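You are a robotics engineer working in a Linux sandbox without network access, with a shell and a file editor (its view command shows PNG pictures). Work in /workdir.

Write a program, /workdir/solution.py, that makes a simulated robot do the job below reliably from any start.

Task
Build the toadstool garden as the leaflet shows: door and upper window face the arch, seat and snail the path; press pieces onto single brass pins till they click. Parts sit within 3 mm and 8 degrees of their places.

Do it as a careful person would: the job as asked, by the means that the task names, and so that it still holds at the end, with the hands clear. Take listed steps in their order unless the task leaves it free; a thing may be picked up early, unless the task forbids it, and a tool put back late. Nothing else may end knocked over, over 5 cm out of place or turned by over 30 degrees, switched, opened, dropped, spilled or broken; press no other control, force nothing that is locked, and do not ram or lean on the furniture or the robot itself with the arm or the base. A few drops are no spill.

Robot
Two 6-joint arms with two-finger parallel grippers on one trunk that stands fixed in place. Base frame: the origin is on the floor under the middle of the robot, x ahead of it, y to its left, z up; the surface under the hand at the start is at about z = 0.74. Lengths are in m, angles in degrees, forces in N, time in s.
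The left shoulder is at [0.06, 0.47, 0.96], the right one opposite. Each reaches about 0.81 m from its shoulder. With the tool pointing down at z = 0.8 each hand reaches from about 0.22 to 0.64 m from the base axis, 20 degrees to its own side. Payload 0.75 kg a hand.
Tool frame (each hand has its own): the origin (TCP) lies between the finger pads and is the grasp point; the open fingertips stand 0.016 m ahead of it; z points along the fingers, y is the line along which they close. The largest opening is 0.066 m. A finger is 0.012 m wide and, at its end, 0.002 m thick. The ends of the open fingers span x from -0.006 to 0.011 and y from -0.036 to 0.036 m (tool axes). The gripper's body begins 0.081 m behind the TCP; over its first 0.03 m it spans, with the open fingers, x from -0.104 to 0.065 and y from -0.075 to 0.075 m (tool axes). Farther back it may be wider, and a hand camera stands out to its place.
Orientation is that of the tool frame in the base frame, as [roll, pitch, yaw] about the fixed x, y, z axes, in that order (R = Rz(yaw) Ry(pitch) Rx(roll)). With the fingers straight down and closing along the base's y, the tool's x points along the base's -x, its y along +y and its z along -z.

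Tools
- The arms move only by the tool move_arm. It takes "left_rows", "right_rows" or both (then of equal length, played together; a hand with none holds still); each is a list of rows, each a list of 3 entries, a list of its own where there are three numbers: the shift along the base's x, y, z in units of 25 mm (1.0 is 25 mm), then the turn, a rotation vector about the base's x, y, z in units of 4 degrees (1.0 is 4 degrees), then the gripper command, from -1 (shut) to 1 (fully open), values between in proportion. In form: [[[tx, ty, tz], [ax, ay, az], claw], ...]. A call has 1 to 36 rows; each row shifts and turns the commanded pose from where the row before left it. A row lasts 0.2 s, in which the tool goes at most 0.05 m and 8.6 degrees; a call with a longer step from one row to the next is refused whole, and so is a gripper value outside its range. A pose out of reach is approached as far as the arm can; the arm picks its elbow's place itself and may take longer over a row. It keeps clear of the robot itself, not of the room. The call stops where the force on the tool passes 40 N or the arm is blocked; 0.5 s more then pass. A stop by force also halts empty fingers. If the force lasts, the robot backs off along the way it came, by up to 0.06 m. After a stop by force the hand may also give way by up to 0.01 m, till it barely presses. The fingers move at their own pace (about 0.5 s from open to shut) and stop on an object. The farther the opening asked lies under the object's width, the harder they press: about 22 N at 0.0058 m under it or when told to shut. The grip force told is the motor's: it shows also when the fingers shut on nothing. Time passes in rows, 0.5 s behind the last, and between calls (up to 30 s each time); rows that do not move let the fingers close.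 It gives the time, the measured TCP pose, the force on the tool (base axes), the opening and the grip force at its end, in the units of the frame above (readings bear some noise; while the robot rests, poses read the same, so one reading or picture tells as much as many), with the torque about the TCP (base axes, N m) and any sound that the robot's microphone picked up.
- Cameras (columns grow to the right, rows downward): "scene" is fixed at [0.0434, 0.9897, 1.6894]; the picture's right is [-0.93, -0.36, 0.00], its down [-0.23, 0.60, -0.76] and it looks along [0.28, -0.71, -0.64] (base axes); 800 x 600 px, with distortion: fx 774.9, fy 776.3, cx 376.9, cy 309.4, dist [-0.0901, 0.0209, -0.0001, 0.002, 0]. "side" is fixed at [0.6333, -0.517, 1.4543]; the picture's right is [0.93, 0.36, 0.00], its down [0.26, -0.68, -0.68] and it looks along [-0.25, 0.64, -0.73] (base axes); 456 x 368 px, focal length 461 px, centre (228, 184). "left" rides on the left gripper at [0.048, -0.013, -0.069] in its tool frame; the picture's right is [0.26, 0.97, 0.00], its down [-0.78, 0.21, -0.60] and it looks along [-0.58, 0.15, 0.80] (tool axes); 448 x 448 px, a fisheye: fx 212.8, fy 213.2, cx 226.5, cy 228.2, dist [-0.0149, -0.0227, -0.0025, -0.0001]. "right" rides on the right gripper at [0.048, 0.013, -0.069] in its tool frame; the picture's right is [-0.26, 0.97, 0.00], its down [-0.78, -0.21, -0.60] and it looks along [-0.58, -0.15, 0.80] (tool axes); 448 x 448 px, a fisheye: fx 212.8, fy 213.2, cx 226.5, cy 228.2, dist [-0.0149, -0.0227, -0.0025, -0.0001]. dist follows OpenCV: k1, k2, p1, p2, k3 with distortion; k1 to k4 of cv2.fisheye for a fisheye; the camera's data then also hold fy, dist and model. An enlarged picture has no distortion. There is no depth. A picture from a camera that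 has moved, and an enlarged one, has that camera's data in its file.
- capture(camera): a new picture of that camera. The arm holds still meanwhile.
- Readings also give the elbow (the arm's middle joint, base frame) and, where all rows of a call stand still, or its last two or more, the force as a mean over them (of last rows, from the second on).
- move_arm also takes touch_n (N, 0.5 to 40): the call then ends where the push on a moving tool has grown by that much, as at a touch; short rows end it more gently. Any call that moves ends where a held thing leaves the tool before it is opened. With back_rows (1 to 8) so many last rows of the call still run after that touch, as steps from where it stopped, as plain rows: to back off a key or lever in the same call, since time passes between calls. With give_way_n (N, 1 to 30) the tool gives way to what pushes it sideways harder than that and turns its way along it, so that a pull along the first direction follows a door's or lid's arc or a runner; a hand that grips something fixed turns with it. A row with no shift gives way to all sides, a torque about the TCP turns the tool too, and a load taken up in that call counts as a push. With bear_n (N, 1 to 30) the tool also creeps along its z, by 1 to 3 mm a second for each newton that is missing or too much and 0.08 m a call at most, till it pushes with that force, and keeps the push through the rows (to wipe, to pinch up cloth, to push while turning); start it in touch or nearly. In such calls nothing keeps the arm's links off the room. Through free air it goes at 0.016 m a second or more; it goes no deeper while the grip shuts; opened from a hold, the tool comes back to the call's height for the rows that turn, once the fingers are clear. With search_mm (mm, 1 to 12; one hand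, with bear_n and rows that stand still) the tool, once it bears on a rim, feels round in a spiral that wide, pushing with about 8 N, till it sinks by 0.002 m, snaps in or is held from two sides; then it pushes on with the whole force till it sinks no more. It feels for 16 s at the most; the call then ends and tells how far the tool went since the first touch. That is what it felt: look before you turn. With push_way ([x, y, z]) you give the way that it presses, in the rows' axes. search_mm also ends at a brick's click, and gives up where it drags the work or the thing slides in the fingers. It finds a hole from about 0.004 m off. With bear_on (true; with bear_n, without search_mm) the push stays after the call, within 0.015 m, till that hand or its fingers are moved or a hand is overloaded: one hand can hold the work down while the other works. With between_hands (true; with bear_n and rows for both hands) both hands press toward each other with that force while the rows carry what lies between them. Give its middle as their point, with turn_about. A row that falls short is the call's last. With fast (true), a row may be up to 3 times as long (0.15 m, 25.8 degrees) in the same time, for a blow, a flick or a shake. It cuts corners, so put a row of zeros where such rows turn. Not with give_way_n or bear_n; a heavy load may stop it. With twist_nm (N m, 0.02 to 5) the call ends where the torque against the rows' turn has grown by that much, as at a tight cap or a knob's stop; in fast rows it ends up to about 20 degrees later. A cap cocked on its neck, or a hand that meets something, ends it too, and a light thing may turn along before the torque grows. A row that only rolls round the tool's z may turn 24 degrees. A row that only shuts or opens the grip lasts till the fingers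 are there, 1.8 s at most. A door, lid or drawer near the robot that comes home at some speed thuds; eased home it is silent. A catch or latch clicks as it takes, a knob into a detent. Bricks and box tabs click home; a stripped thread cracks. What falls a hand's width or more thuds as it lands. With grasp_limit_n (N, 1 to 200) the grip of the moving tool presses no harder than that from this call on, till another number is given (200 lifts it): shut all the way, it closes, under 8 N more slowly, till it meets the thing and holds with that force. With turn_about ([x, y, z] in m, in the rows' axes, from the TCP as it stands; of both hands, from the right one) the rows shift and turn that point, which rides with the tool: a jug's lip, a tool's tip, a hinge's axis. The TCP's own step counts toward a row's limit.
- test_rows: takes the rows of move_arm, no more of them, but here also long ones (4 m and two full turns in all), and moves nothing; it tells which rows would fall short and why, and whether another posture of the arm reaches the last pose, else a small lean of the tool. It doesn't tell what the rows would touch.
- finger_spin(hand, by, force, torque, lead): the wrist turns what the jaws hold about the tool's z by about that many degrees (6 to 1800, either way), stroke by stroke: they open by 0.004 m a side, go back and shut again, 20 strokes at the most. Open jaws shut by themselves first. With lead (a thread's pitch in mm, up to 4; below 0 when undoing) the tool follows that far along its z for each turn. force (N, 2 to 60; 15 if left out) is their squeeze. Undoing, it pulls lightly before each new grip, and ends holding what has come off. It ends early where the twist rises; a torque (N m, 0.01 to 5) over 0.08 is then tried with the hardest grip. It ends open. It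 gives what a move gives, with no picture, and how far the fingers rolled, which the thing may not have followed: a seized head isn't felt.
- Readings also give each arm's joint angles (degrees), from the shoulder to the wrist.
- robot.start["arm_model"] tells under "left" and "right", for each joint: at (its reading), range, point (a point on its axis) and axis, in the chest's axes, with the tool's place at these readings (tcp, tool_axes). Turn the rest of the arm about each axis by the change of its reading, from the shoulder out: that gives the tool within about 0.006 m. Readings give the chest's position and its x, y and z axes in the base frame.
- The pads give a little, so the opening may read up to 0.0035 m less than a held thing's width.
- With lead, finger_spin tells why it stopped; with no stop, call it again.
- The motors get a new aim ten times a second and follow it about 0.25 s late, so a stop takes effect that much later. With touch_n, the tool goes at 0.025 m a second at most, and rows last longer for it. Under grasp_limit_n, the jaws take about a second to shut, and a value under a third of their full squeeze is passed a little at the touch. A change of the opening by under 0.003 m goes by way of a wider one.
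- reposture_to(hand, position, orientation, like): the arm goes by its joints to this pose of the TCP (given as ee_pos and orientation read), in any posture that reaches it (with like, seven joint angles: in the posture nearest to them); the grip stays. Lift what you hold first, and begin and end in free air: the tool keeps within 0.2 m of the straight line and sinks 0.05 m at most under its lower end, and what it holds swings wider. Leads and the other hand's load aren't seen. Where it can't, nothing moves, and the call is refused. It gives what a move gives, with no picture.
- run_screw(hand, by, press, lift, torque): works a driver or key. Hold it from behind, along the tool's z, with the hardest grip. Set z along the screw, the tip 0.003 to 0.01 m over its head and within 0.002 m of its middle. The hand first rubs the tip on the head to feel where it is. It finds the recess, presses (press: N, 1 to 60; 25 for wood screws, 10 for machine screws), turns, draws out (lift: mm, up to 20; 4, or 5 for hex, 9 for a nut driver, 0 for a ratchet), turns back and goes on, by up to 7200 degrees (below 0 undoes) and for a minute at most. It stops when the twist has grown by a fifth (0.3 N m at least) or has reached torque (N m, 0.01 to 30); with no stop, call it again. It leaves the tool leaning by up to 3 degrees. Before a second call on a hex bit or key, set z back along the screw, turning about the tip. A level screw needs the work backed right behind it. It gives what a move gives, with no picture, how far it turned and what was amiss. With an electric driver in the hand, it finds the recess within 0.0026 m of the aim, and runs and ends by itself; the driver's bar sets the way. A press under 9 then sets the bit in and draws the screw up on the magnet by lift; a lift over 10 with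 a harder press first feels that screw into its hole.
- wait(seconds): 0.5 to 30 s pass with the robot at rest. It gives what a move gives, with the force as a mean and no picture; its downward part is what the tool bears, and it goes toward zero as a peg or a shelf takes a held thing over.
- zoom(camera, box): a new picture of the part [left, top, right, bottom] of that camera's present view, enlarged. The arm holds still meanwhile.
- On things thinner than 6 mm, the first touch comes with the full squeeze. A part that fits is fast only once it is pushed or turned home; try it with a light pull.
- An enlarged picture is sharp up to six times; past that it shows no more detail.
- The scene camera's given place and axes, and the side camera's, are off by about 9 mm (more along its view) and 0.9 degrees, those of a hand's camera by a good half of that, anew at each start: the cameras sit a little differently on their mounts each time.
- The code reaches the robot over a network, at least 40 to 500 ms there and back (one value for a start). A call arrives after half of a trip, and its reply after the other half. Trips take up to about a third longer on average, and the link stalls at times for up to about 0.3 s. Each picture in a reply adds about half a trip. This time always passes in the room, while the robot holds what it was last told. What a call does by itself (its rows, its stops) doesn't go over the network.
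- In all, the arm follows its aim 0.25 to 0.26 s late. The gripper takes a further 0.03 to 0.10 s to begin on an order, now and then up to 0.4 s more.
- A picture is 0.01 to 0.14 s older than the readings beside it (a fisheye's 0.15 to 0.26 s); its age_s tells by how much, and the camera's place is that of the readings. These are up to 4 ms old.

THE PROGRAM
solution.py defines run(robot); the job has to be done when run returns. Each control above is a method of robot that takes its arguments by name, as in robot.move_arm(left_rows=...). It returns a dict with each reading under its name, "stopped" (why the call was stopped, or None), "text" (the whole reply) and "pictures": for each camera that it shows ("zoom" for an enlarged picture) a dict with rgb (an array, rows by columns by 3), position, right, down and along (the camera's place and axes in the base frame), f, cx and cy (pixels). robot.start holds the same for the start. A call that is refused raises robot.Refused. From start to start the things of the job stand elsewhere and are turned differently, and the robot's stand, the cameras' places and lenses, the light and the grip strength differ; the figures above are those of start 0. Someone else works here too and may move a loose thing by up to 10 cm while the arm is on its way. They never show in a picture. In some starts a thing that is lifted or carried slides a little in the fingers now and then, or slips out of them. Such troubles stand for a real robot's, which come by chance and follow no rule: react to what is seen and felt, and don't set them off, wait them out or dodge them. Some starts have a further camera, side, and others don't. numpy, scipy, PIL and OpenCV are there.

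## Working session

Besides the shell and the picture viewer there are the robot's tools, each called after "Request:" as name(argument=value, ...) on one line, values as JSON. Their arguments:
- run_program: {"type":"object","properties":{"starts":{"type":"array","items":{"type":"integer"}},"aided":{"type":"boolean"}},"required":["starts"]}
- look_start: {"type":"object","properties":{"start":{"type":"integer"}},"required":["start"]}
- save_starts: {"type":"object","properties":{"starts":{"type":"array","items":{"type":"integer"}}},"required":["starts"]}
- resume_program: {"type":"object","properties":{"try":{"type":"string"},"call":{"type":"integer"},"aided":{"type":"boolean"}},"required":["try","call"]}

Start 0 reads:
clock: 0.0
left_ee_pos: [0.3215, 0.1469, 1.0026]
left_orientation: [179.1, -0.8, 179.8]
left_ft_force: [0.2, 0.5, 0.0]
left_ft_torque: [-0.02, 0.0, 0.0]
left_opening: 0.0659
left_grip_force: 0.2
left_joint angles: [51.0, 12.3, 0.0, 85.0, 0.1, 83.9, 50.7]
left_elbow: [0.137, 0.3752, 1.2398]
right_ee_pos: [0.2661, -0.1138, 1.0634]
right_orientation: [-179.0, -0.6, -179.8]
right_ft_force: [-0.2, -0.4, 0.1]
right_ft_torque: [-0.05, 0.0, 0.0]
right_opening: 0.0659
right_grip_force: 0.1
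right_joint angles: [60.0, 11.1, 0.0, 75.0, 0.0, 95.1, 59.7]
right_elbow: [0.118, -0.3688, 1.2428]
chest position: [-0.0001, 0.0, 0.9599]
chest axes: [[1.0, 0.0, 0.0], [0.0, 1.0, 0.0], [0.0, 0.0, 1.0]]
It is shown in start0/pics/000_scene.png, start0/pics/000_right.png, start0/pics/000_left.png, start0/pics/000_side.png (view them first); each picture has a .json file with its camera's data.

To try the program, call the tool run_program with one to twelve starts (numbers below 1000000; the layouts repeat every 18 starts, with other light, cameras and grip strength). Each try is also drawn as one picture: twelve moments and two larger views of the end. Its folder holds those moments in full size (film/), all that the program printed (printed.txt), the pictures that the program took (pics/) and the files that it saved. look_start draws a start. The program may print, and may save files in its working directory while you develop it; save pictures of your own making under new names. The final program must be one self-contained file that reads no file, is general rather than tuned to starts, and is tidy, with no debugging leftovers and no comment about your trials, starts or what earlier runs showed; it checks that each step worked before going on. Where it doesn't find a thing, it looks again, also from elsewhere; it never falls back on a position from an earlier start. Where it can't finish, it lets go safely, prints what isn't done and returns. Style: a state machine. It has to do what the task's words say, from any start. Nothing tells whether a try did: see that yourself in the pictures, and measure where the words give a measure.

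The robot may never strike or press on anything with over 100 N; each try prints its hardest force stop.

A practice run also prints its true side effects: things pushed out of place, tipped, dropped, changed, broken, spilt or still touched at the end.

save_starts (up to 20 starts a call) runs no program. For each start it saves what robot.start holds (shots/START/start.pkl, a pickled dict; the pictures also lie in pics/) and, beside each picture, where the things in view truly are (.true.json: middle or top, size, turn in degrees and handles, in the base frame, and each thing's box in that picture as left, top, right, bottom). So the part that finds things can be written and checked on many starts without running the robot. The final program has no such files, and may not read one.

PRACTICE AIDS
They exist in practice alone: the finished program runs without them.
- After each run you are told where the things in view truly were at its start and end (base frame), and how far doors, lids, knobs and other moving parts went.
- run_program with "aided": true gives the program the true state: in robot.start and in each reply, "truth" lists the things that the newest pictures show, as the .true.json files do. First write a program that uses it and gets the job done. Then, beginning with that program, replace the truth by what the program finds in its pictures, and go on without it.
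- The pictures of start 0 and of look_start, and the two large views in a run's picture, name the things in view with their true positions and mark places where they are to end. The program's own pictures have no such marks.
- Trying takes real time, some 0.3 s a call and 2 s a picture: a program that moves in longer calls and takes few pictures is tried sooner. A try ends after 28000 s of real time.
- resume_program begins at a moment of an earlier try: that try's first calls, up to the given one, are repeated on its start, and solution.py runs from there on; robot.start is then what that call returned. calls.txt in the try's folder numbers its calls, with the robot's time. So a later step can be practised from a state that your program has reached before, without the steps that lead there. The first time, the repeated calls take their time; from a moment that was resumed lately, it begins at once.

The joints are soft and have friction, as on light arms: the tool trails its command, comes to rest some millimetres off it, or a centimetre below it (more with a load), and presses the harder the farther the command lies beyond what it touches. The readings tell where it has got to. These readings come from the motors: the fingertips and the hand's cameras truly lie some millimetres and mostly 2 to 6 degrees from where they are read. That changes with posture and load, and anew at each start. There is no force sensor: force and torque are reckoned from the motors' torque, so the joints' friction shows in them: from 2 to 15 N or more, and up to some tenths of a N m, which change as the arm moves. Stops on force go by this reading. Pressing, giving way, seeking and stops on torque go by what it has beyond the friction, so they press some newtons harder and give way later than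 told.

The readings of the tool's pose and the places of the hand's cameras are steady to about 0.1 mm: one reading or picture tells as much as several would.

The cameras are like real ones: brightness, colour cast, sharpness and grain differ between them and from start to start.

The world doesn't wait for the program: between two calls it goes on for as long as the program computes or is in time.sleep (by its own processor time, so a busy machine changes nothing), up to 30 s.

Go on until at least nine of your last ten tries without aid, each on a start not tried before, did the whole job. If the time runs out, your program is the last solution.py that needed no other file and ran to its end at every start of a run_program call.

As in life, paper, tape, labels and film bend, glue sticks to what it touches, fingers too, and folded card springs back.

```bash
cd /workdir; ls -laR . | head -50; cat start0/pics/*.json; nproc; free -g; python -c "import cv2, numpy, scipy; print(cv2.__version__, numpy.__version__, scipy.__version__)"
```

```text
.:
total 16
drwxr-xr-x  4 agent agent 4096 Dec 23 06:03 .
drwxr-xr-x 22 root  root  4096 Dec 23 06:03 ..
drwxr-xr-x  2 agent agent 4096 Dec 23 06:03 pics
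drwxr-xr-x  3 agent agent 4096 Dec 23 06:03 start0

./pics:
total 8
drwxr-xr-x 2 agent agent 4096 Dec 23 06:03 .
drwxr-xr-x 4 agent agent 4096 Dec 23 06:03 ..

./start0:
total 12
drwxr-xr-x 3 agent agent 4096 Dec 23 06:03 .
drwxr-xr-x 4 agent agent 4096 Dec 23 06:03 ..
drwxr-xr-x 2 agent agent 4096 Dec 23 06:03 pics

./start0/pics:
total 1484
drwxr-xr-x 2 agent agent   4096 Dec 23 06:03 .
drwxr-xr-x 3 agent agent   4096 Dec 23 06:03 ..
-rw-r--r-- 1 agent agent    277 Jan  1  1970 000_left.json
-rw-r--r-- 1 agent agent 310719 Jan  1  1970 000_left.png
-rw-r--r-- 1 agent agent    276 Jan  1  1970 000_right.json
-rw-r--r-- 1 agent agent 262209 Jan  1  1970 000_right.png
-rw-r--r-- 1 agent agent    274 Jan  1  1970 000_scene.json
-rw-r--r-- 1 agent agent 609376 Jan  1  1970 000_scene.png
-rw-r--r-- 1 agent agent    195 Jan  1  1970 000_side.json
-rw-r--r-- 1 agent agent 303444 Jan  1  1970 000_side.png
{"position": [0.2755, 0.1335, 1.0715], "right": [-0.2521, 0.9675, 0.0192], "down": [0.7844, 0.1927, 0.5896], "along": [0.5668, 0.1636, -0.8075], "f": 212.8, "cx": 226.5, "cy": 228.2, "fy": 213.2, "dist": [-0.0149, -0.0227, -0.0025, -0.0001], "model": "fisheye", "age_s": 0.226}{"position": [0.2191, -0.1, 1.1326], "right": [0.2532, 0.9673, -0.0191], "down": [0.7822, -0.193, 0.5924], "along": [0.5693, -0.1649, -0.8054], "f": 212.8, "cx": 226.5, "cy": 228.2, "fy": 213.2, "dist": [-0.0149, -0.0227, -0.0025, -0.0001], "model": "fisheye", "age_s": 0.157}{"position": [0.0434, 0.9897, 1.6894], "right": [-0.9312, -0.3645, 0.0], "down": [-0.2348, 0.6, -0.7648], "along": [0.2787, -0.7122, -0.6443], "f": 774.9, "cx": 376.9, "cy": 309.4, "fy": 776.3, "dist": [-0.0901, 0.0209, -0.0001, 0.002, 0], "model": "radial", "age_s": 0.037}{"position": [0.6333, -0.517, 1.4543], "right": [0.9326, 0.3609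, 0.0], "down": [0.2639, -0.682, -0.6821], "along": [-0.2462, 0.6362, -0.7312], "f": 461.3, "cx": 228.0, "cy": 184.0, "age_s": 0.04}2
               total        used        free      shared  buff/cache   available
Mem:               3           0           3           0           0           3
Swap:              0           0           0
4.12.0 2.3.5 1.16.1
```

View /workdir/start0/pics/000_scene.png

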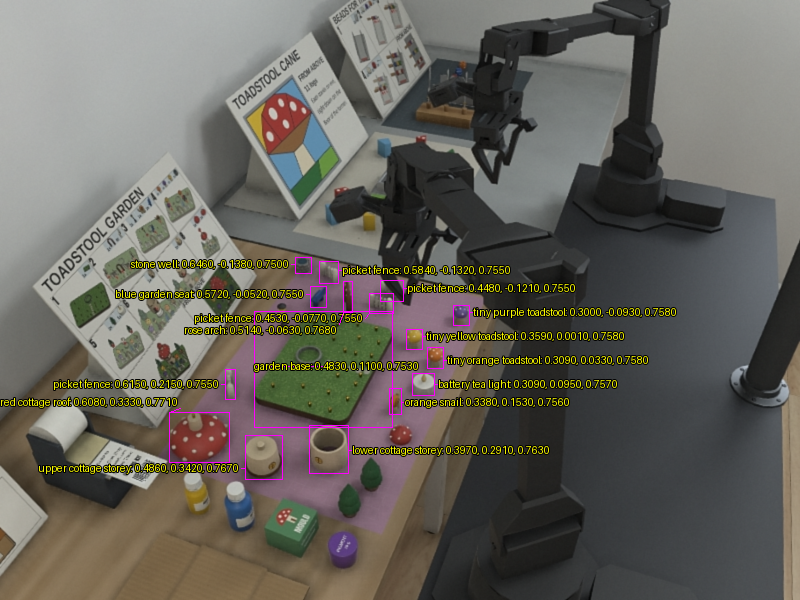

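View /workdir/start0/pics/000_right.png

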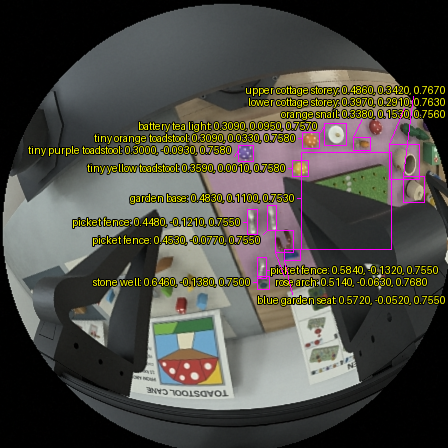

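View /workdir/start0/pics/000_left.png

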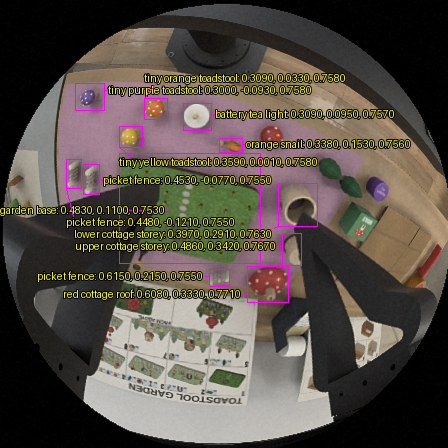

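View /workdir/start0/pics/000_side.png

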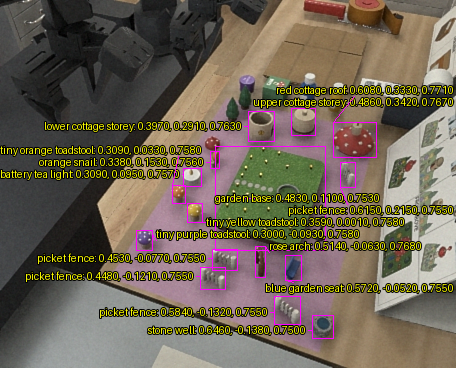

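Request:
save_starts(starts=[0,1,2,3,4,5,6,7,8,9,10,11,12,13,14,15,16,17])

```text
shots/0: start.pkl, pics/000_scene.true.json, pics/000_right.true.json, pics/000_left.true.json, pics/000_side.true.json
shots/1: start.pkl, pics/000_scene.true.json, pics/000_right.true.json, pics/000_left.true.json, pics/000_side.true.json
shots/2: start.pkl, pics/000_scene.true.json, pics/000_right.true.json, pics/000_left.true.json, pics/000_side.true.json
shots/3: start.pkl, pics/000_scene.true.json, pics/000_right.true.json, pics/000_left.true.json, pics/000_side.true.json
shots/4: start.pkl, pics/000_scene.true.json, pics/000_right.true.json, pics/000_left.true.json, pics/000_side.true.json
shots/5: start.pkl, pics/000_scene.true.json, pics/000_right.true.json, pics/000_left.true.json, pics/000_side.true.json
shots/6: start.pkl, pics/000_scene.true.json, pics/000_right.true.json, pics/000_left.true.json, pics/000_side.true.json
shots/7: start.pkl, pics/000_scene.true.json, pics/000_right.true.json, pics/000_left.true.json, pics/000_side.true.json
shots/8: start.pkl, pics/000_scene.true.json, pics/000_right.true.json, pics/000_left.true.json, pics/000_side.true.json
shots/9: start.pkl, pics/000_scene.true.json, pics/000_right.true.json, pics/000_left.true.json, pics/000_side.true.json
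shots/10: start.pkl, pics/000_scene.true.json, pics/000_right.true.json, pics/000_left.true.json, pics/000_side.true.json
shots/11: start.pkl, pics/000_scene.true.json, pics/000_right.true.json, pics/000_left.true.json, pics/000_side.true.json
shots/12: start.pkl, pics/000_scene.true.json, pics/000_right.true.json, pics/000_left.true.json, pics/000_side.true.json
shots/13: start.pkl, pics/000_scene.true.json, pics/000_right.true.json, pics/000_left.true.json, pics/000_side.true.json
shots/14: start.pkl, pics/000_scene.true.json, pics/000_right.true.json, pics/000_left.true.json, pics/000_side.true.json
shots/15: start.pkl, pics/000_scene.true.json, pics/000_right.true.json, pics/000_left.true.json, pics/000_side.true.json
shots/16: start.pkl, pics/000_scene.true.json, pics/000_right.true.json, pics/000_left.true.json, pics/000_side.true.json
shots/17: start.pkl, pics/000_scene.true.json, pics/000_right.true.json, pics/000_left.true.json, pics/000_side.true.json
```

```bash
cd /workdir; ls -R shots | head -40; cat shots/0/pics/*scene*.true.json; pip list 2>/dev/null; which gcc g++ cc
```

```text
shots:
0
1
10
11
12
13
14
15
16
17
2
3
4
5
6
7
8
9

shots/0:
pics
start.pkl

shots/0/pics:
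000_left.json
000_left.png
000_left.true.json
000_right.json
000_right.png
000_right.true.json
000_scene.json
000_scene.png
000_scene.true.json
000_side.json
000_side.png
000_side.true.json

shots/1:
pics
{"time_s": 0.0, "things": [{"name": "garden base", "centre": [0.483, 0.11, 0.753], "size": [0.24, 0.17, 0.027], "yaw": -89.0, "tilt": 0, "foot_top_z": [0.74, 0.767], "box": [254, 311, 392, 427]}, {"name": "picket fence", "centre": [0.615, 0.215, 0.755], "size": [0.048, 0.012, 0.03], "yaw": -56.0, "tilt": 0, "foot_top_z": [0.74, 0.77], "box": [225, 369, 235, 399]}, {"name": "picket fence", "centre": [0.584, -0.132, 0.755], "size": [0.048, 0.012, 0.03], "yaw": 158.0, "tilt": 0, "foot_top_z": [0.74, 0.77], "box": [319, 261, 338, 283]}, {"name": "picket fence", "centre": [0.453, -0.077, 0.755], "size": [0.048, 0.012, 0.03], "yaw": 178.0, "tilt": 0, "foot_top_z": [0.74, 0.77], "box": [369, 293, 393, 313]}, {"name": "picket fence", "centre": [0.448, -0.121, 0.755], "size": [0.048, 0.012, 0.03], "yaw": -8.0, "tilt": 0, "foot_top_z": [0.74, 0.77], "box": [380, 280, 403, 301]}, {"name": "rose arch", "centre": [0.514, -0.063, 0.768], "size": [0.04, 0.012, 0.056], "yaw": -60.0, "tilt": 0, "foot_top_z": [0.74, 0.796], "box": [343, 281, 352, 312]}, {"name": "blue garden seat", "centre": [0.572, -0.052, 0.755], "size": [0.036, 0.016, 0.03], "yaw": 84.0, "tilt": 0, "foot_top_z": [0.74, 0.77], "box": [310, 286, 326, 307]}, {"name": "orange snail", "centre": [0.338, 0.153, 0.756], "size": [0.034, 0.012, 0.032], "yaw": 91.0, "tilt": 0, "foot_top_z": [0.74, 0.772], "box": [389, 388, 401, 414]}, {"name": "battery tea light", "centre": [0.309, 0.095, 0.757], "size": [0.037, 0.037, 0.034], "yaw": -41.0, "tilt": 0, "foot_top_z": [0.74, 0.774], "box": [412, 373, 434, 395]}, {"name": "lower cottage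 storey", "centre": [0.397, 0.291, 0.763], "size": [0.058, 0.057, 0.046], "yaw": 96.0, "tilt": 0, "foot_top_z": [0.74, 0.786], "box": [309, 425, 348, 473]}, {"name": "upper cottage storey", "centre": [0.486, 0.342, 0.767], "size": [0.057, 0.057, 0.054], "yaw": -116.0, "tilt": 0, "foot_top_z": [0.74, 0.794], "box": [245, 435, 282, 479]}, {"name": "red cottage roof", "centre": [0.608, 0.333, 0.771], "size": [0.094, 0.094, 0.062], "yaw": 93.0, "tilt": 0, "foot_top_z": [0.74, 0.802], "box": [169, 412, 229, 462]}, {"name": "stone well", "centre": [0.646, -0.138, 0.75], "size": [0.029, 0.029, 0.02], "yaw": -21.0, "tilt": 0, "foot_top_z": [0.74, 0.76], "box": [295, 257, 311, 273]}, {"name": "tiny yellow toadstool", "centre": [0.359, 0.001, 0.758], "size": [0.028, 0.028, 0.036], "yaw": -83.0, "tilt": 0, "foot_top_z": [0.74, 0.776], "box": [406, 329, 422, 349]}, {"name": "tiny purple toadstool", "centre": [0.3, -0.093, 0.758], "size": [0.028, 0.028, 0.036], "yaw": -153.0, "tilt": 0, "foot_top_z": [0.74, 0.776], "box": [453, 305, 469, 325]}, {"name": "tiny orange toadstool", "centre": [0.309, 0.033, 0.758], "size": [0.028, 0.028, 0.036], "yaw": 163.0, "tilt": 0, "foot_top_z": [0.74, 0.776], "box": [427, 347, 443, 368]}]}which: no gcc in (/usr/local/sbin:/usr/local/bin:/usr/sbin:/usr/bin:/sbin:/bin)
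which: no g++ in (/usr/local/sbin:/usr/local/bin:/usr/sbin:/usr/bin:/sbin:/bin)
which: no cc in (/usr/local/sbin:/usr/local/bin:/usr/sbin:/usr/bin:/sbin:/bin)
```

```bash
cd /workdir; python -V; python - <<'E'
import pickle, json, numpy as np
d=pickle.load(open('shots/0/start.pkl','rb'))
def show(d,ind=0):
    for k,v in d.items():
        if isinstance(v,dict):
            print(' '*ind+k); show(v,ind+2)
        elif isinstance(v,np.ndarray): print(' '*ind+k,v.shape)
        else: print(' '*ind+k,repr(v))
show(d)
for s in range(18):
    t={}
    import glob
    seen=[]
    for f in glob.glob(f'shots/{s}/pics/*.true.json'):
        for th in json.load(open(f))['things']:
            key=(th['name'],tuple(th['centre']))
            if key not in t: t[key]=th
    d=pickle.load(open(f'shots/{s}/start.pkl','rb'))
    print('START',s,list(d['pictures']),d['left_ee_pos'],d['right_ee_pos'], d.get('chest position'))
    for k,th in t.items(): print('   ',th['name'],th['centre'],th['size'],th['yaw'])
    if s>1: break
import pkgutil
print([m.name for m in pkgutil.iter_modules() if 'site-packages' in str(m.module_finder)])
E
```

```text
Python 3.13.15
stopped None
text 'clock: 0.0\nleft_ee_pos: [0.3215, 0.1469, 1.0026]\nleft_orientation: [179.1, -0.8, 179.8]\nleft_ft_force: [0.2, 0.5, 0.0]\nleft_ft_torque: [-0.02, 0.0, 0.0]\nleft_opening: 0.0659\nleft_grip_force: 0.2\nleft_joint angles: [51.0, 12.3, 0.0, 85.0, 0.1, 83.9, 50.7]\nleft_elbow: [0.137, 0.3752, 1.2398]\nright_ee_pos: [0.2661, -0.1138, 1.0634]\nright_orientation: [-179.0, -0.6, -179.8]\nright_ft_force: [-0.2, -0.4, 0.1]\nright_ft_torque: [-0.05, 0.0, 0.0]\nright_opening: 0.0659\nright_grip_force: 0.1\nright_joint angles: [60.0, 11.1, 0.0, 75.0, 0.0, 95.1, 59.7]\nright_elbow: [0.118, -0.3688, 1.2428]\nchest position: [-0.0001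, 0.0, 0.9599]\nchest axes: [[1.0, 0.0, 0.0], [0.0, 1.0, 0.0], [0.0, 0.0, 1.0]]'
clock 0.0
left_ee_pos [0.3215, 0.1469, 1.0026]
left_orientation [179.1, -0.8, 179.8]
left_ft_force [0.2, 0.5, 0.0]
left_ft_torque [-0.02, 0.0, 0.0]
left_opening 0.0659
left_grip_force 0.2
left_joint angles [51.0, 12.3, 0.0, 85.0, 0.1, 83.9, 50.7]
left_elbow [0.137, 0.3752, 1.2398]
right_ee_pos [0.2661, -0.1138, 1.0634]
right_orientation [-179.0, -0.6, -179.8]
right_ft_force [-0.2, -0.4, 0.1]
right_ft_torque [-0.05, 0.0, 0.0]
right_opening 0.0659
right_grip_force 0.1
right_joint angles [60.0, 11.1, 0.0, 75.0, 0.0, 95.1, 59.7]
right_elbow [0.118, -0.3688, 1.2428]
chest position [-0.0001, 0.0, 0.9599]
chest axes [[1.0, 0.0, 0.0], [0.0, 1.0, 0.0], [0.0, 0.0, 1.0]]
pictures
  scene
    position (3,)
    right (3,)
    down (3,)
    along (3,)
    f 774.9
    cx 376.9
    cy 309.4
    fy 776.3
    dist (5,)
    model 'radial'
    age_s 0.037
    rgb (600, 800, 3)
  right
    position (3,)
    right (3,)
    down (3,)
    along (3,)
    f 212.8
    cx 226.5
    cy 228.2
    fy 213.2
    dist (4,)
    model 'fisheye'
    age_s 0.157
    rgb (448, 448, 3)
  left
    position (3,)
    right (3,)
    down (3,)
    along (3,)
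    f 212.8
    cx 226.5
    cy 228.2
    fy 213.2
    dist (4,)
    model 'fisheye'
    age_s 0.226
    rgb (448, 448, 3)
  side
    position (3,)
    right (3,)
    down (3,)
    along (3,)
    f 461.3
    cx 228.0
    cy 184.0
    age_s 0.04
    rgb (368, 456, 3)
arm_model
  left
    at [50.99, 12.32, 0.0, 84.98, 0.06, 83.92, 50.74]
    range [[-175.0, 175.0], [-104.0, 70.0], [0.0, 0.0], [2.0, 178.0], [-175.0, 175.0], [-105.0, 126.0], [-175.0, 175.0]]
    point [[0.06, 0.47, -0.048], [0.06, 0.47, 0.0], [0.06, 0.47, 0.0], [0.1369, 0.3751, 0.2804], [0.2618, 0.2209, 0.255], [0.3242, 0.1439, 0.2423], [0.3228, 0.1455, 0.1376]]
    axis [[0.0, 0.0, -1.0], [0.777, 0.6295, 0.0], [0.0, 0.0, 0.0], [0.777, 0.6295, 0.0], [-0.6244, 0.7707, 0.127], [0.7769, 0.6296, -0.001], [0.014, -0.0158, 0.9998]]
    slides [False, False, False, False, False, False, False]
    tcp [0.3215, 0.147, 0.0426]
    tool_axes [[-0.9999, 0.0033, 0.0133], [0.0035, 0.9999, 0.0158], [-0.0133, 0.0158, -0.9998]]
  right
    at [59.96, 11.13, 0.0, 74.99, 0.02, 95.06, 59.75]
    range [[-175.0, 175.0], [-104.0, 70.0], [0.0, 0.0], [2.0, 178.0], [-175.0, 175.0], [-105.0, 126.0], [-175.0, 175.0]]
    point [[0.06, -0.47, -0.0481], [0.06, -0.47, 0.0], [0.06, -0.47, 0.0], [0.1182, -0.3693, 0.2829], [0.2181, -0.1966, 0.2964], [0.2681, -0.1102, 0.3032], [0.267, -0.112, 0.1985]]
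    axis [[0.0, 0.0, 1.0], [-0.8657, 0.5006, 0.0], [0.0, 0.0, 0.0], [-0.8657, 0.5006, 0.0], [0.4995, 0.8637, 0.0678], [-0.8657, 0.5006, 0.0004], [-0.0106, -0.0176, -0.9998]]
    slides [False, False, False, False, False, False, False]
    tcp [0.266, -0.1137, 0.1035]
    tool_axes [[-0.9999, -0.0028, 0.0098], [-0.003, 0.9998, -0.0175], [-0.0098, -0.0176, -0.9998]]
START 0 ['scene', 'right', 'left', 'side'] [0.3215, 0.1469, 1.0026] [0.2661, -0.1138, 1.0634] [-0.0001, 0.0, 0.9599]
    garden base [0.483, 0.11, 0.753] [0.24, 0.17, 0.027] -89.0
    picket fence [0.615, 0.215, 0.755] [0.048, 0.012, 0.03] -56.0
    picket fence [0.584, -0.132, 0.755] [0.048, 0.012, 0.03] 158.0
    picket fence [0.453, -0.077, 0.755] [0.048, 0.012, 0.03] 178.0
    picket fence [0.448, -0.121, 0.755] [0.048, 0.012, 0.03] -8.0
    rose arch [0.514, -0.063, 0.768] [0.04, 0.012, 0.056] -60.0
    blue garden seat [0.572, -0.052, 0.755] [0.036, 0.016, 0.03] 84.0
    orange snail [0.338, 0.153, 0.756] [0.034, 0.012, 0.032] 91.0
    battery tea light [0.309, 0.095, 0.757] [0.037, 0.037, 0.034] -41.0
    lower cottage storey [0.397, 0.291, 0.763] [0.058, 0.057, 0.046] 96.0
    upper cottage storey [0.486, 0.342, 0.767] [0.057, 0.057, 0.054] -116.0
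    red cottage roof [0.608, 0.333, 0.771] [0.094, 0.094, 0.062] 93.0
    stone well [0.646, -0.138, 0.75] [0.029, 0.029, 0.02] -21.0
    tiny yellow toadstool [0.359, 0.001, 0.758] [0.028, 0.028, 0.036] -83.0
    tiny purple toadstool [0.3, -0.093, 0.758] [0.028, 0.028, 0.036] -153.0
    tiny orange toadstool [0.309, 0.033, 0.758] [0.028, 0.028, 0.036] 163.0
START 1 ['scene', 'right', 'left', 'side'] [0.3268, 0.1362, 0.9932] [0.3783, -0.1755, 0.9736] [0.0002, 0.0, 0.96]
    garden base [0.482, 0.062, 0.753] [0.24, 0.17, 0.027] -90.0
    picket fence [0.612, -0.186, 0.755] [0.048, 0.012, 0.03] 32.0
    picket fence [0.368, -0.159, 0.755] [0.048, 0.012, 0.03] 65.0
    picket fence [0.321, 0.099, 0.755] [0.048, 0.012, 0.03] 147.0
    picket fence [0.491, -0.184, 0.755] [0.048, 0.012, 0.03] -113.0
    rose arch [0.522, -0.113, 0.768] [0.04, 0.012, 0.056] -78.0
    blue garden seat [0.636, -0.059, 0.755] [0.036, 0.016, 0.03] 136.0
    orange snail [0.626, -0.006, 0.756] [0.034, 0.012, 0.032] 87.0
    battery tea light [0.282, 0.33, 0.757] [0.037, 0.037, 0.034] 86.0
    lower cottage storey [0.351, 0.264, 0.763] [0.058, 0.057, 0.046] 9.0
    upper cottage storey [0.468, 0.259, 0.767] [0.057, 0.057, 0.054] -89.0
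    red cottage roof [0.595, 0.271, 0.771] [0.094, 0.094, 0.062] -101.0
    stone well [0.294, -0.187, 0.75] [0.029, 0.029, 0.02] 145.0
    tiny yellow toadstool [0.423, -0.139, 0.758] [0.028, 0.028, 0.036] -74.0
    tiny purple toadstool [0.337, -0.013, 0.758] [0.028, 0.028, 0.036] 152.0
    tiny orange toadstool [0.36, -0.084, 0.758] [0.028, 0.028, 0.036] -124.0
START 2 ['scene', 'right', 'left', 'side'] [0.2865, 0.0354, 1.0397] [0.409, -0.3167, 0.9825] [0.0001, 0.0002, 0.9601]
    garden base [0.487, 0.069, 0.753] [0.24, 0.17, 0.027] -87.0
    picket fence [0.611, -0.115, 0.755] [0.048, 0.012, 0.03] 32.0
    picket fence [0.692, -0.188, 0.755] [0.048, 0.012, 0.03] -119.0
    picket fence [0.418, -0.118, 0.755] [0.048, 0.012, 0.03] 102.0
    picket fence [0.509, -0.144, 0.755] [0.048, 0.012, 0.03] 151.0
    rose arch [0.62, -0.005, 0.768] [0.04, 0.012, 0.056] -72.0
    blue garden seat [0.602, -0.176, 0.755] [0.036, 0.016, 0.03] -98.0
    orange snail [0.27, 0.028, 0.756] [0.034, 0.012, 0.032] -107.0
    battery tea light [0.321, -0.079, 0.757] [0.037, 0.037, 0.034] 168.0
    lower cottage storey [0.404, 0.257, 0.763] [0.058, 0.057, 0.046] -78.0
    upper cottage storey [0.485, 0.292, 0.767] [0.057, 0.057, 0.054] -110.0
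    red cottage roof [0.582, 0.262, 0.771] [0.094, 0.094, 0.062] -90.0
    stone well [0.429, -0.211, 0.75] [0.029, 0.029, 0.02] -57.0
    tiny yellow toadstool [0.344, 0.134, 0.758] [0.028, 0.028, 0.036] 47.0
    tiny purple toadstool [0.494, -0.196, 0.758] [0.028, 0.028, 0.036] -137.0
    tiny orange toadstool [0.347, -0.005, 0.758] [0.028, 0.028, 0.036] 41.0
['OpenGL', 'PIL', 'absl', 'etils', 'fsspec', 'glfw', 'importlib_resources', 'mujoco', 'numpy', 'scipy', 'typing_extensions', 'zipp']
```

```bash
cd /workdir; mkdir -p dev; python - <<'E'
import cv2, numpy as np
for k in range(3):
    ims=[cv2.imread(f'shots/{s}/pics/000_scene.png') for s in range(k*6,k*6+6)]
    print([i.shape for i in ims])
    ims=[cv2.resize(i,(800,600)) for i in ims]
    cv2.imwrite(f'dev/m{k}.png',np.vstack([np.hstack(ims[i*2:i*2+2]) for i in range(3)]))
E
```

```text
[(600, 800, 3), (600, 800, 3), (600, 800, 3), (600, 800, 3), (600, 800, 3), (600, 800, 3)]
[(600, 800, 3), (600, 800, 3), (600, 800, 3), (600, 800, 3), (600, 800, 3), (600, 800, 3)]
[(600, 800, 3), (600, 800, 3), (600, 800, 3), (600, 800, 3), (600, 800, 3), (600, 800, 3)]
```

View /workdir/dev/m0.png

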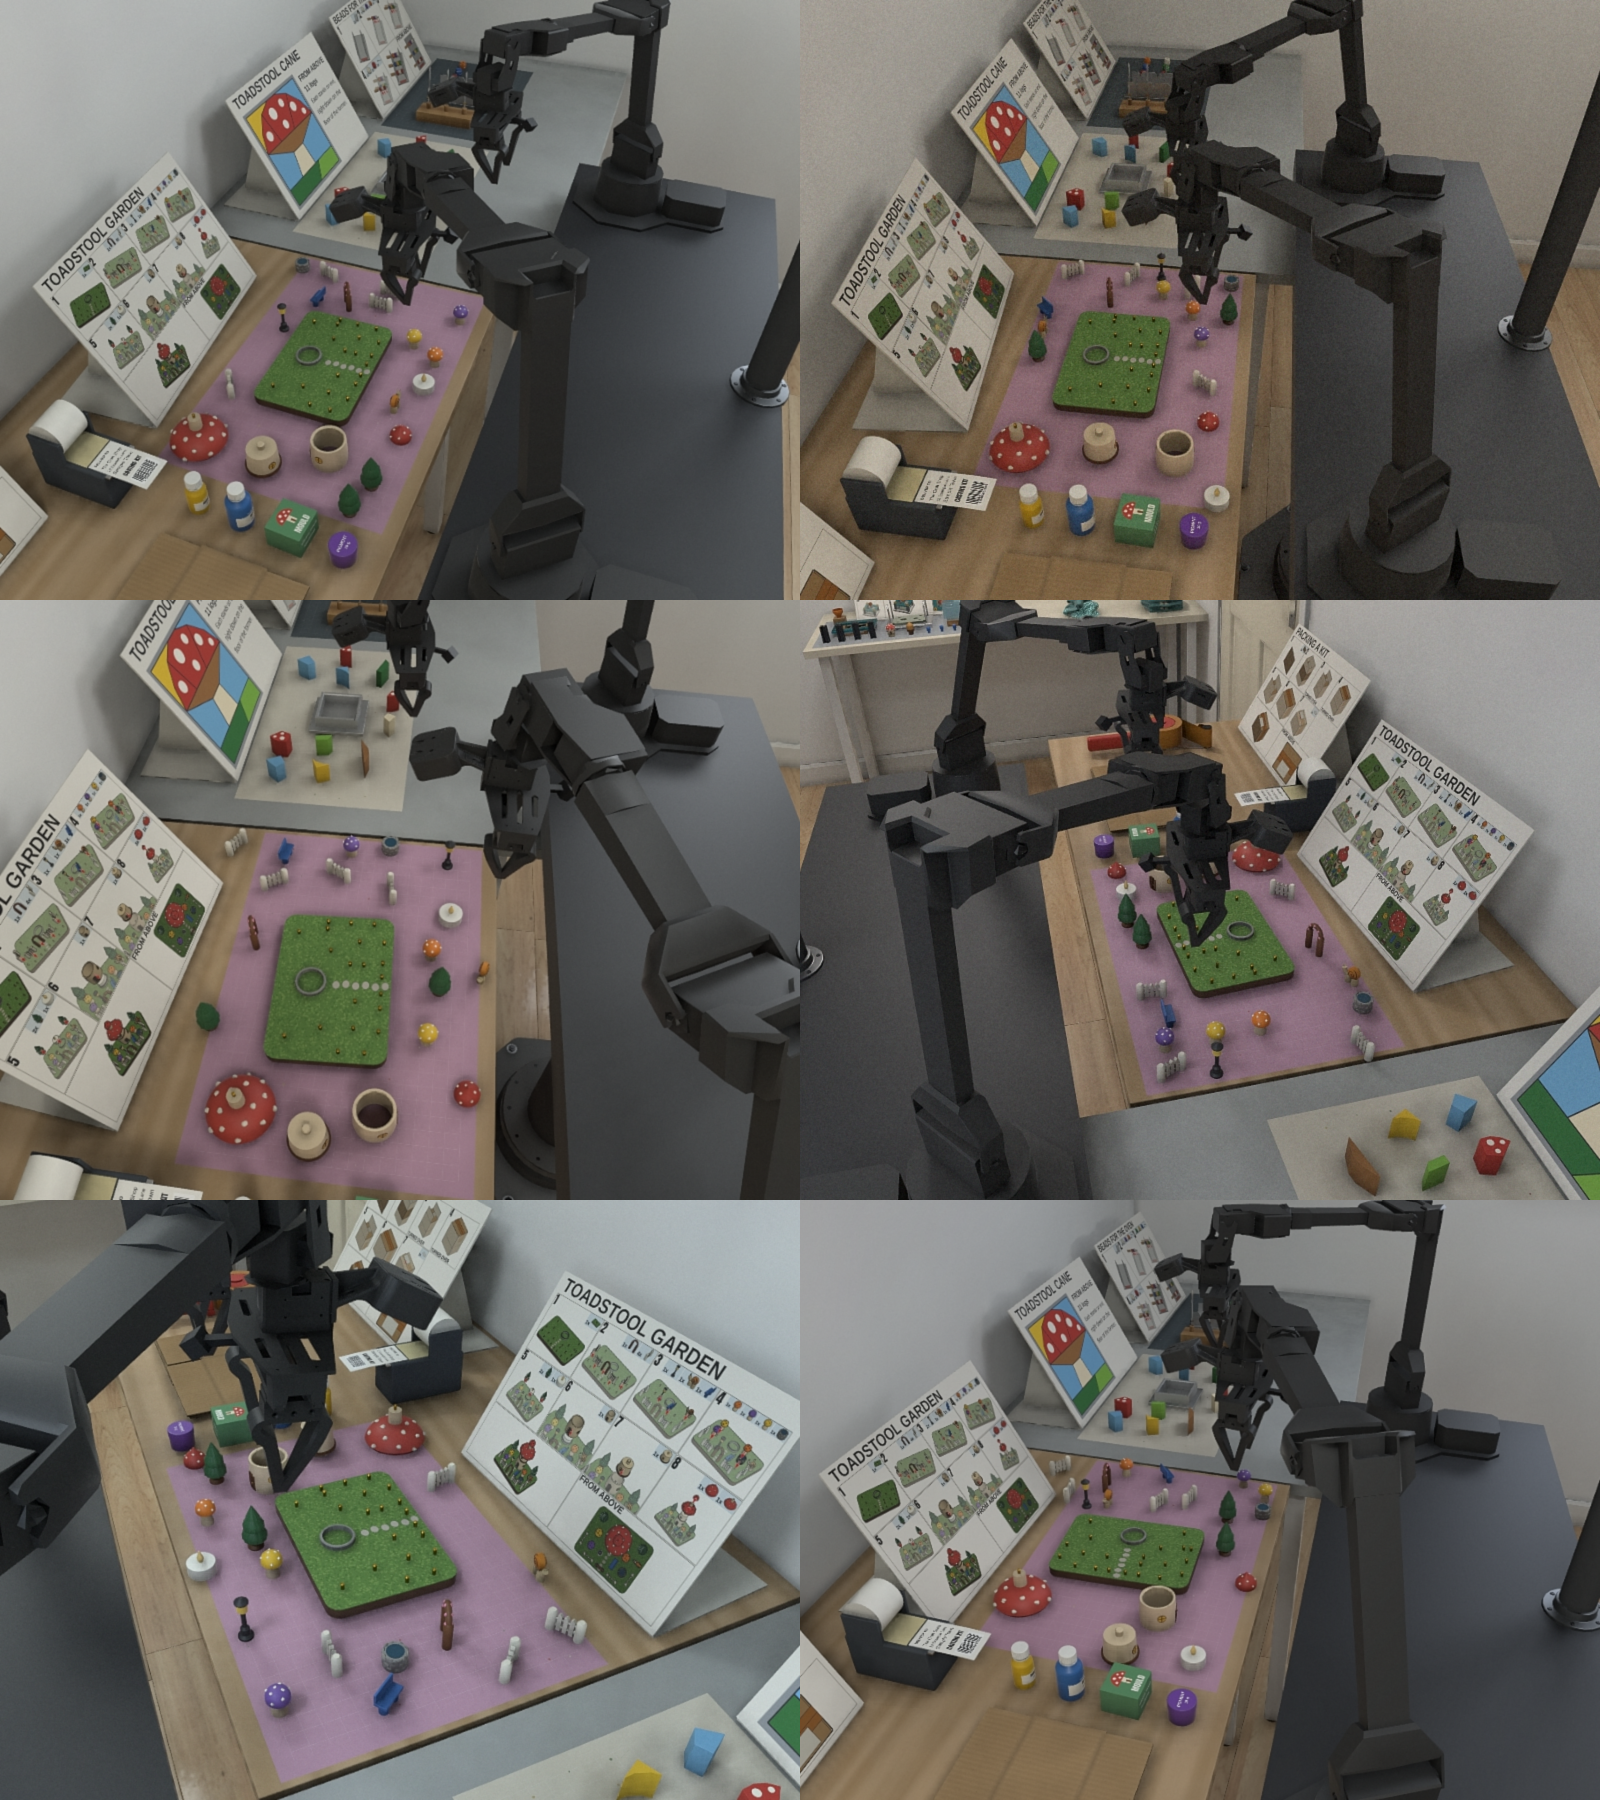

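```bash
cd /workdir; python - <<'E'
import pickle, json, numpy as np,glob
for s in range(18):
    t={}
    for f in glob.glob(f'shots/{s}/pics/*.true.json'):
        for th in json.load(open(f))['things']:
            key=(th['name'],tuple(th['centre']))
            if key not in t: t[key]=th
    d=pickle.load(open(f'shots/{s}/start.pkl','rb'))
    print('START',s,len(t),list(d['pictures']),d['left_ee_pos'],d['right_ee_pos'], d['pictures']['scene']['position'], d['pictures']['side']['position'] if 'side' in d['pictures'] else '')
    print('   ',' | '.join(f"{th['name'].split()[-1][:5]} {th['centre'][0]:.2f},{th['centre'][1]:.2f},{th['yaw']:.0f}" for th in t.values()), [th['foot_top_z'] for th in t.values()][0])
E
```

```text
START 0 16 ['scene', 'right', 'left', 'side'] [0.3215, 0.1469, 1.0026] [0.2661, -0.1138, 1.0634] [0.0434 0.9897 1.6894] [ 0.6333 -0.517   1.4543]
    base 0.48,0.11,-89 | fence 0.61,0.21,-56 | fence 0.58,-0.13,158 | fence 0.45,-0.08,178 | fence 0.45,-0.12,-8 | arch 0.51,-0.06,-60 | seat 0.57,-0.05,84 | snail 0.34,0.15,91 | light 0.31,0.10,-41 | store 0.40,0.29,96 | store 0.49,0.34,-116 | roof 0.61,0.33,93 | well 0.65,-0.14,-21 | toads 0.36,0.00,-83 | toads 0.30,-0.09,-153 | toads 0.31,0.03,163 [0.74, 0.767]
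START 1 16 ['scene', 'right', 'left', 'side'] [0.3268, 0.1362, 0.9932] [0.3783, -0.1755, 0.9736] [0.2706 1.0359 1.675 ] [ 0.0263 -0.3671  1.6031]
    base 0.48,0.06,-90 | fence 0.61,-0.19,32 | fence 0.37,-0.16,65 | fence 0.32,0.10,147 | fence 0.49,-0.18,-113 | arch 0.52,-0.11,-78 | seat 0.64,-0.06,136 | snail 0.63,-0.01,87 | light 0.28,0.33,86 | store 0.35,0.26,9 | store 0.47,0.26,-89 | roof 0.59,0.27,-101 | well 0.29,-0.19,145 | toads 0.42,-0.14,-74 | toads 0.34,-0.01,152 | toads 0.36,-0.08,-124 [0.74, 0.767]
START 2 16 ['scene', 'right', 'left', 'side'] [0.2865, 0.0354, 1.0397] [0.409, -0.3167, 0.9825] [0.3758 0.5516 1.6026] [-0.0137 -0.4456  1.5461]
    base 0.49,0.07,-87 | fence 0.61,-0.12,32 | fence 0.69,-0.19,-119 | fence 0.42,-0.12,102 | fence 0.51,-0.14,151 | arch 0.62,-0.01,-72 | seat 0.60,-0.18,-98 | snail 0.27,0.03,-107 | light 0.32,-0.08,168 | store 0.40,0.26,-78 | store 0.48,0.29,-110 | roof 0.58,0.26,-90 | well 0.43,-0.21,-57 | toads 0.34,0.13,47 | toads 0.49,-0.20,-137 | toads 0.35,-0.01,41 [0.74, 0.767]
START 3 16 ['scene', 'right', 'left', 'side'] [0.3418, 0.0899, 1.0391] [0.3518, -0.2245, 0.9817] [ 0.17   -0.9718  1.5583] [0.7153 0.4712 1.5284]
    base 0.46,0.01,-86 | fence 0.59,-0.27,100 | fence 0.60,0.12,141 | fence 0.31,-0.25,-156 | fence 0.32,-0.09,-3 | arch 0.60,-0.04,-72 | seat 0.33,-0.14,89 | snail 0.63,-0.13,-64 | light 0.33,0.19,-97 | store 0.40,0.21,-63 | store 0.49,0.23,-114 | roof 0.59,0.25,-87 | well 0.62,-0.19,-104 | toads 0.39,-0.20,134 | toads 0.32,-0.20,122 | toads 0.46,-0.20,-121 [0.74, 0.767]
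START 4 16 ['scene', 'right', 'left', 'side'] [0.3263, 0.1368, 1.0408] [0.312, -0.1659, 1.0773] [ 0.2046 -0.6459  1.3985] [ 0.0626 -1.2599  1.8047]
    base 0.48,0.07,89 | fence 0.63,-0.17,120 | fence 0.55,-0.19,-136 | fence 0.63,0.14,12 | fence 0.37,-0.10,-93 | arch 0.50,-0.12,-113 | seat 0.41,-0.18,36 | snail 0.66,-0.08,75 | light 0.27,0.10,-102 | store 0.41,0.24,-80 | store 0.50,0.30,-131 | roof 0.62,0.28,-73 | well 0.43,-0.13,-102 | toads 0.35,0.06,-104 | toads 0.30,-0.15,-131 | toads 0.30,0.19,-56 [0.74, 0.767]
START 5 16 ['scene', 'right', 'left', 'side'] [0.2856, 0.0453, 1.0493] [0.3885, -0.3233, 1.0592] [0.139  0.9477 1.5616] [ 0.7668 -0.6284  1.5211]
    base 0.49,-0.08,-178 | fence 0.71,-0.31,-129 | fence 0.66,-0.23,94 | fence 0.43,-0.27,76 | fence 0.48,-0.24,-115 | arch 0.60,-0.28,-84 | seat 0.49,-0.34,-51 | snail 0.57,-0.22,-92 | light 0.32,0.14,-91 | store 0.39,0.07,-76 | store 0.42,0.16,-101 | roof 0.62,0.08,-92 | well 0.28,-0.26,-46 | toads 0.29,-0.32,20 | toads 0.34,-0.36,-176 | toads 0.57,-0.34,130 [0.74, 0.767]
START 6 16 ['scene', 'right', 'left', 'side'] [0.3731, 0.2587, 1.0706] [0.2709, -0.1007, 1.0648] [0.7941 0.4378 1.5899] [ 0.1584 -0.5109  1.4896]
    base 0.48,0.06,-90 | fence 0.34,-0.15,-14 | fence 0.40,-0.16,48 | fence 0.64,0.05,-79 | fence 0.35,0.01,127 | arch 0.49,-0.12,-84 | seat 0.50,-0.19,101 | snail 0.37,0.07,-85 | light 0.42,0.32,-167 | store 0.38,0.24,-58 | store 0.51,0.32,-101 | roof 0.62,0.26,-178 | well 0.37,-0.10,-59 | toads 0.61,-0.16,107 | toads 0.66,-0.20,-87 | toads 0.64,-0.04,-56 [0.74, 0.767]
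START 7 16 ['scene', 'right', 'left', 'side'] [0.3444, 0.0774, 0.9782] [0.4026, -0.2848, 0.9901] [0.7534 0.4841 1.5221] [ 0.0471 -0.4312  1.575 ]
    base 0.48,0.01,-90 | fence 0.60,-0.18,-84 | fence 0.47,-0.25,20 | fence 0.60,-0.09,75 | fence 0.31,-0.22,129 | arch 0.53,-0.15,-81 | seat 0.55,-0.28,-93 | snail 0.43,-0.14,-137 | light 0.49,0.21,59 | store 0.34,0.01,16 | store 0.36,0.21,139 | roof 0.60,0.26,4 | well 0.39,-0.20,-54 | toads 0.34,-0.08,-179 | toads 0.54,-0.22,-116 | toads 0.61,0.03,13 [0.74, 0.767]
START 8 16 ['scene', 'right', 'left', 'side'] [0.3513, -0.015, 0.9492] [0.3311, -0.2998, 0.9951] [-0.18   -1.4084  1.7024] [ 0.0829 -0.8036  1.3454]
    base 0.47,-0.10,-89 | fence 0.54,-0.28,-153 | fence 0.60,-0.14,-176 | fence 0.68,-0.27,84 | fence 0.72,-0.30,-50 | arch 0.59,-0.20,-75 | seat 0.59,-0.34,-130 | snail 0.49,-0.28,51 | light 0.29,0.16,-133 | store 0.40,0.14,-67 | store 0.48,0.14,-110 | roof 0.58,0.13,-92 | well 0.36,-0.25,-85 | toads 0.43,-0.27,-28 | toads 0.33,-0.17,-133 | toads 0.28,-0.25,111 [0.74, 0.767]
START 9 16 ['scene', 'right', 'left', 'side'] [0.3321, 0.1203, 0.984] [0.3109, -0.1695, 1.0536] [ 0.1869 -0.6198  1.5274] [0.6025 0.7861 1.8686]
    base 0.49,0.03,-91 | fence 0.64,-0.17,133 | fence 0.67,-0.27,-4 | fence 0.57,-0.17,78 | fence 0.29,-0.04,-167 | arch 0.52,-0.20,-97 | seat 0.32,-0.09,160 | snail 0.35,-0.03,7 | light 0.31,0.18,-77 | store 0.39,0.22,-172 | store 0.65,0.04,-15 | roof 0.60,0.24,165 | well 0.43,-0.23,-1 | toads 0.40,-0.18,-163 | toads 0.35,-0.26,-136 | toads 0.28,0.12,80 [0.74, 0.767]
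START 10 16 ['scene', 'right', 'left', 'side'] [0.349, 0.0481, 0.9713] [0.3353, -0.2501, 1.0736] [ 0.2879 -0.7383  1.4374] [0.8233 0.2526 1.5378]
    base 0.48,-0.09,-90 | fence 0.51,-0.32,-105 | fence 0.42,-0.26,13 | fence 0.32,-0.27,-53 | fence 0.60,-0.16,128 | arch 0.55,-0.30,-91 | seat 0.59,-0.34,129 | snail 0.29,-0.00,14 | light 0.33,-0.07,159 | store 0.39,0.12,-83 | store 0.48,0.12,-98 | roof 0.59,0.14,-88 | well 0.28,0.05,3 | toads 0.27,-0.14,120 | toads 0.29,-0.20,33 | toads 0.33,-0.34,174 [0.74, 0.767]
START 11 16 ['scene', 'right', 'left', 'side'] [0.3412, 0.2424, 1.0823] [0.3336, -0.1141, 1.012] [0.3067 0.8519 1.3406] [-0.2739  1.3404  1.7141]
    base 0.48,0.11,-90 | fence 0.58,-0.14,-18 | fence 0.60,0.22,-100 | fence 0.49,-0.12,110 | fence 0.64,0.10,90 | arch 0.56,-0.08,-79 | seat 0.65,-0.07,-179 | snail 0.44,-0.06,91 | light 0.29,0.13,-168 | store 0.41,0.32,-73 | store 0.53,0.31,-98 | roof 0.65,0.32,-86 | well 0.29,0.06,59 | toads 0.31,-0.04,88 | toads 0.36,0.06,83 | toads 0.30,0.20,-56 [0.74, 0.767]
START 12 16 ['scene', 'right', 'left', 'side'] [0.3868, 0.1577, 0.9749] [0.3594, -0.2125, 0.9825] [0.7334 0.5003 1.502 ] [ 0.3132 -0.985   1.6268]
    base 0.51,-0.04,-86 | fence 0.69,-0.16,135 | fence 0.52,-0.22,-40 | fence 0.57,-0.28,-33 | fence 0.35,-0.19,-116 | arch 0.57,-0.21,-82 | seat 0.42,-0.29,-148 | snail 0.34,-0.27,111 | light 0.42,0.22,-106 | store 0.44,0.14,-81 | store 0.54,0.19,-115 | roof 0.64,0.17,-85 | well 0.34,-0.12,-141 | toads 0.62,-0.21,-145 | toads 0.42,-0.22,-105 | toads 0.66,-0.05,140 [0.74, 0.767]
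START 13 16 ['scene', 'right', 'left', 'side'] [0.352, -0.0075, 0.9496] [0.3782, -0.3692, 1.0658] [0.006  0.826  2.2531] [0.3931 0.6722 1.4306]
    base 0.48,-0.10,-90 | fence 0.52,-0.34,-52 | fence 0.35,-0.29,-130 | fence 0.62,-0.01,50 | fence 0.62,-0.15,107 | arch 0.62,-0.27,-106 | seat 0.76,-0.34,-6 | snail 0.61,-0.35,-20 | light 0.34,0.02,7 | store 0.41,0.10,-75 | store 0.48,0.14,-110 | roof 0.58,0.11,-90 | well 0.30,-0.33,117 | toads 0.28,-0.05,-95 | toads 0.46,-0.30,-178 | toads 0.28,-0.15,-57 [0.74, 0.767]
START 14 16 ['scene', 'right', 'left', 'side'] [0.3458, 0.0693, 0.9718] [0.35, -0.2272, 1.0173] [ 0.2093 -0.6991  1.425 ] [0.7744 0.2924 1.5509]
    base 0.48,-0.09,-90 | fence 0.31,-0.16,32 | fence 0.29,-0.36,-83 | fence 0.33,-0.23,164 | fence 0.58,-0.33,103 | arch 0.52,-0.25,-53 | seat 0.45,-0.26,83 | snail 0.62,-0.10,-125 | light 0.37,-0.29,-99 | store 0.32,0.16,153 | store 0.47,0.10,-108 | roof 0.62,0.13,-90 | well 0.63,-0.15,74 | toads 0.61,-0.23,-94 | toads 0.30,-0.10,-156 | toads 0.29,-0.30,145 [0.74, 0.767]
START 15 16 ['scene', 'right', 'left', 'side'] [0.3236, 0.1426, 0.9881] [0.336, -0.107, 1.0178] [-0.1133 -1.2864  1.706 ] [ 0.1193 -0.6746  1.34  ]
    base 0.48,0.02,-91 | fence 0.57,-0.24,113 | fence 0.62,-0.14,-90 | fence 0.34,0.01,44 | fence 0.29,-0.13,90 | arch 0.51,-0.15,-78 | seat 0.33,-0.15,-69 | snail 0.43,-0.14,-174 | light 0.32,0.17,-87 | store 0.41,0.20,-75 | store 0.47,0.27,-101 | roof 0.63,0.23,-87 | well 0.53,-0.23,145 | toads 0.65,-0.20,83 | toads 0.58,-0.16,-84 | toads 0.42,-0.19,169 [0.74, 0.767]
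START 16 16 ['scene', 'right', 'left', 'side'] [0.3354, 0.1093, 0.9976] [0.3623, -0.207, 1.0539] [0.32   0.7408 1.4028] [ 0.7666 -0.6111  1.4022]
    base 0.49,0.02,-90 | fence 0.33,-0.11,147 | fence 0.34,-0.18,60 | fence 0.27,-0.15,102 | fence 0.69,-0.23,81 | arch 0.54,-0.15,-57 | seat 0.63,0.12,-66 | snail 0.44,-0.22,93 | light 0.36,0.11,70 | store 0.41,0.21,-77 | store 0.48,0.24,-110 | roof 0.59,0.24,-88 | well 0.64,-0.10,138 | toads 0.41,-0.15,-176 | toads 0.37,-0.25,11 | toads 0.59,-0.18,101 [0.74, 0.767]
START 17 16 ['scene', 'right', 'left', 'side'] [0.2682, 0.1093, 1.0592] [0.3877, -0.1512, 0.9754] [0.1123 0.969  1.7696] [ 0.7984 -0.3656  1.5277]
    base 0.48,0.11,-90 | fence 0.39,-0.10,-113 | fence 0.62,-0.10,-97 | fence 0.63,0.12,-68 | fence 0.56,-0.12,97 | arch 0.51,-0.08,-65 | seat 0.35,0.00,-141 | snail 0.67,-0.14,-138 | light 0.33,0.07,-99 | store 0.43,0.33,-69 | store 0.32,0.26,168 | roof 0.59,0.33,-90 | well 0.46,-0.06,134 | toads 0.31,-0.06,-6 | toads 0.34,0.13,-17 | toads 0.27,0.11,15 [0.74, 0.767]
```

```bash
cd /workdir; cat > solution.py <<'E'
import numpy as np, cv2
def run(robot):
    def z(cam, box, name):
        r = robot.zoom(camera=cam, box=box)
        p = r['pictures']['zoom']
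        print(name, p['rgb'].shape, {k:v for k,v in p.items() if k!='rgb'})
        cv2.imwrite(name+'.png', p['rgb'][:,:,::-1])
        return r
    r=z('scene',[450,60,800,450],'leaf')
    print(r['text'])
    i=0
    for y in (80,170,260,340):
        for x in (480,580,680):
            z('scene',[x,y,x+120,y+100],f'l{i}'); i+=1
    z('scene',[260,260,470,430],'base')
    z('left',[150,150,250,250],'lz')
    z('left',[0,0,448,448],'lz2')
E
```

```text
(no output)
```

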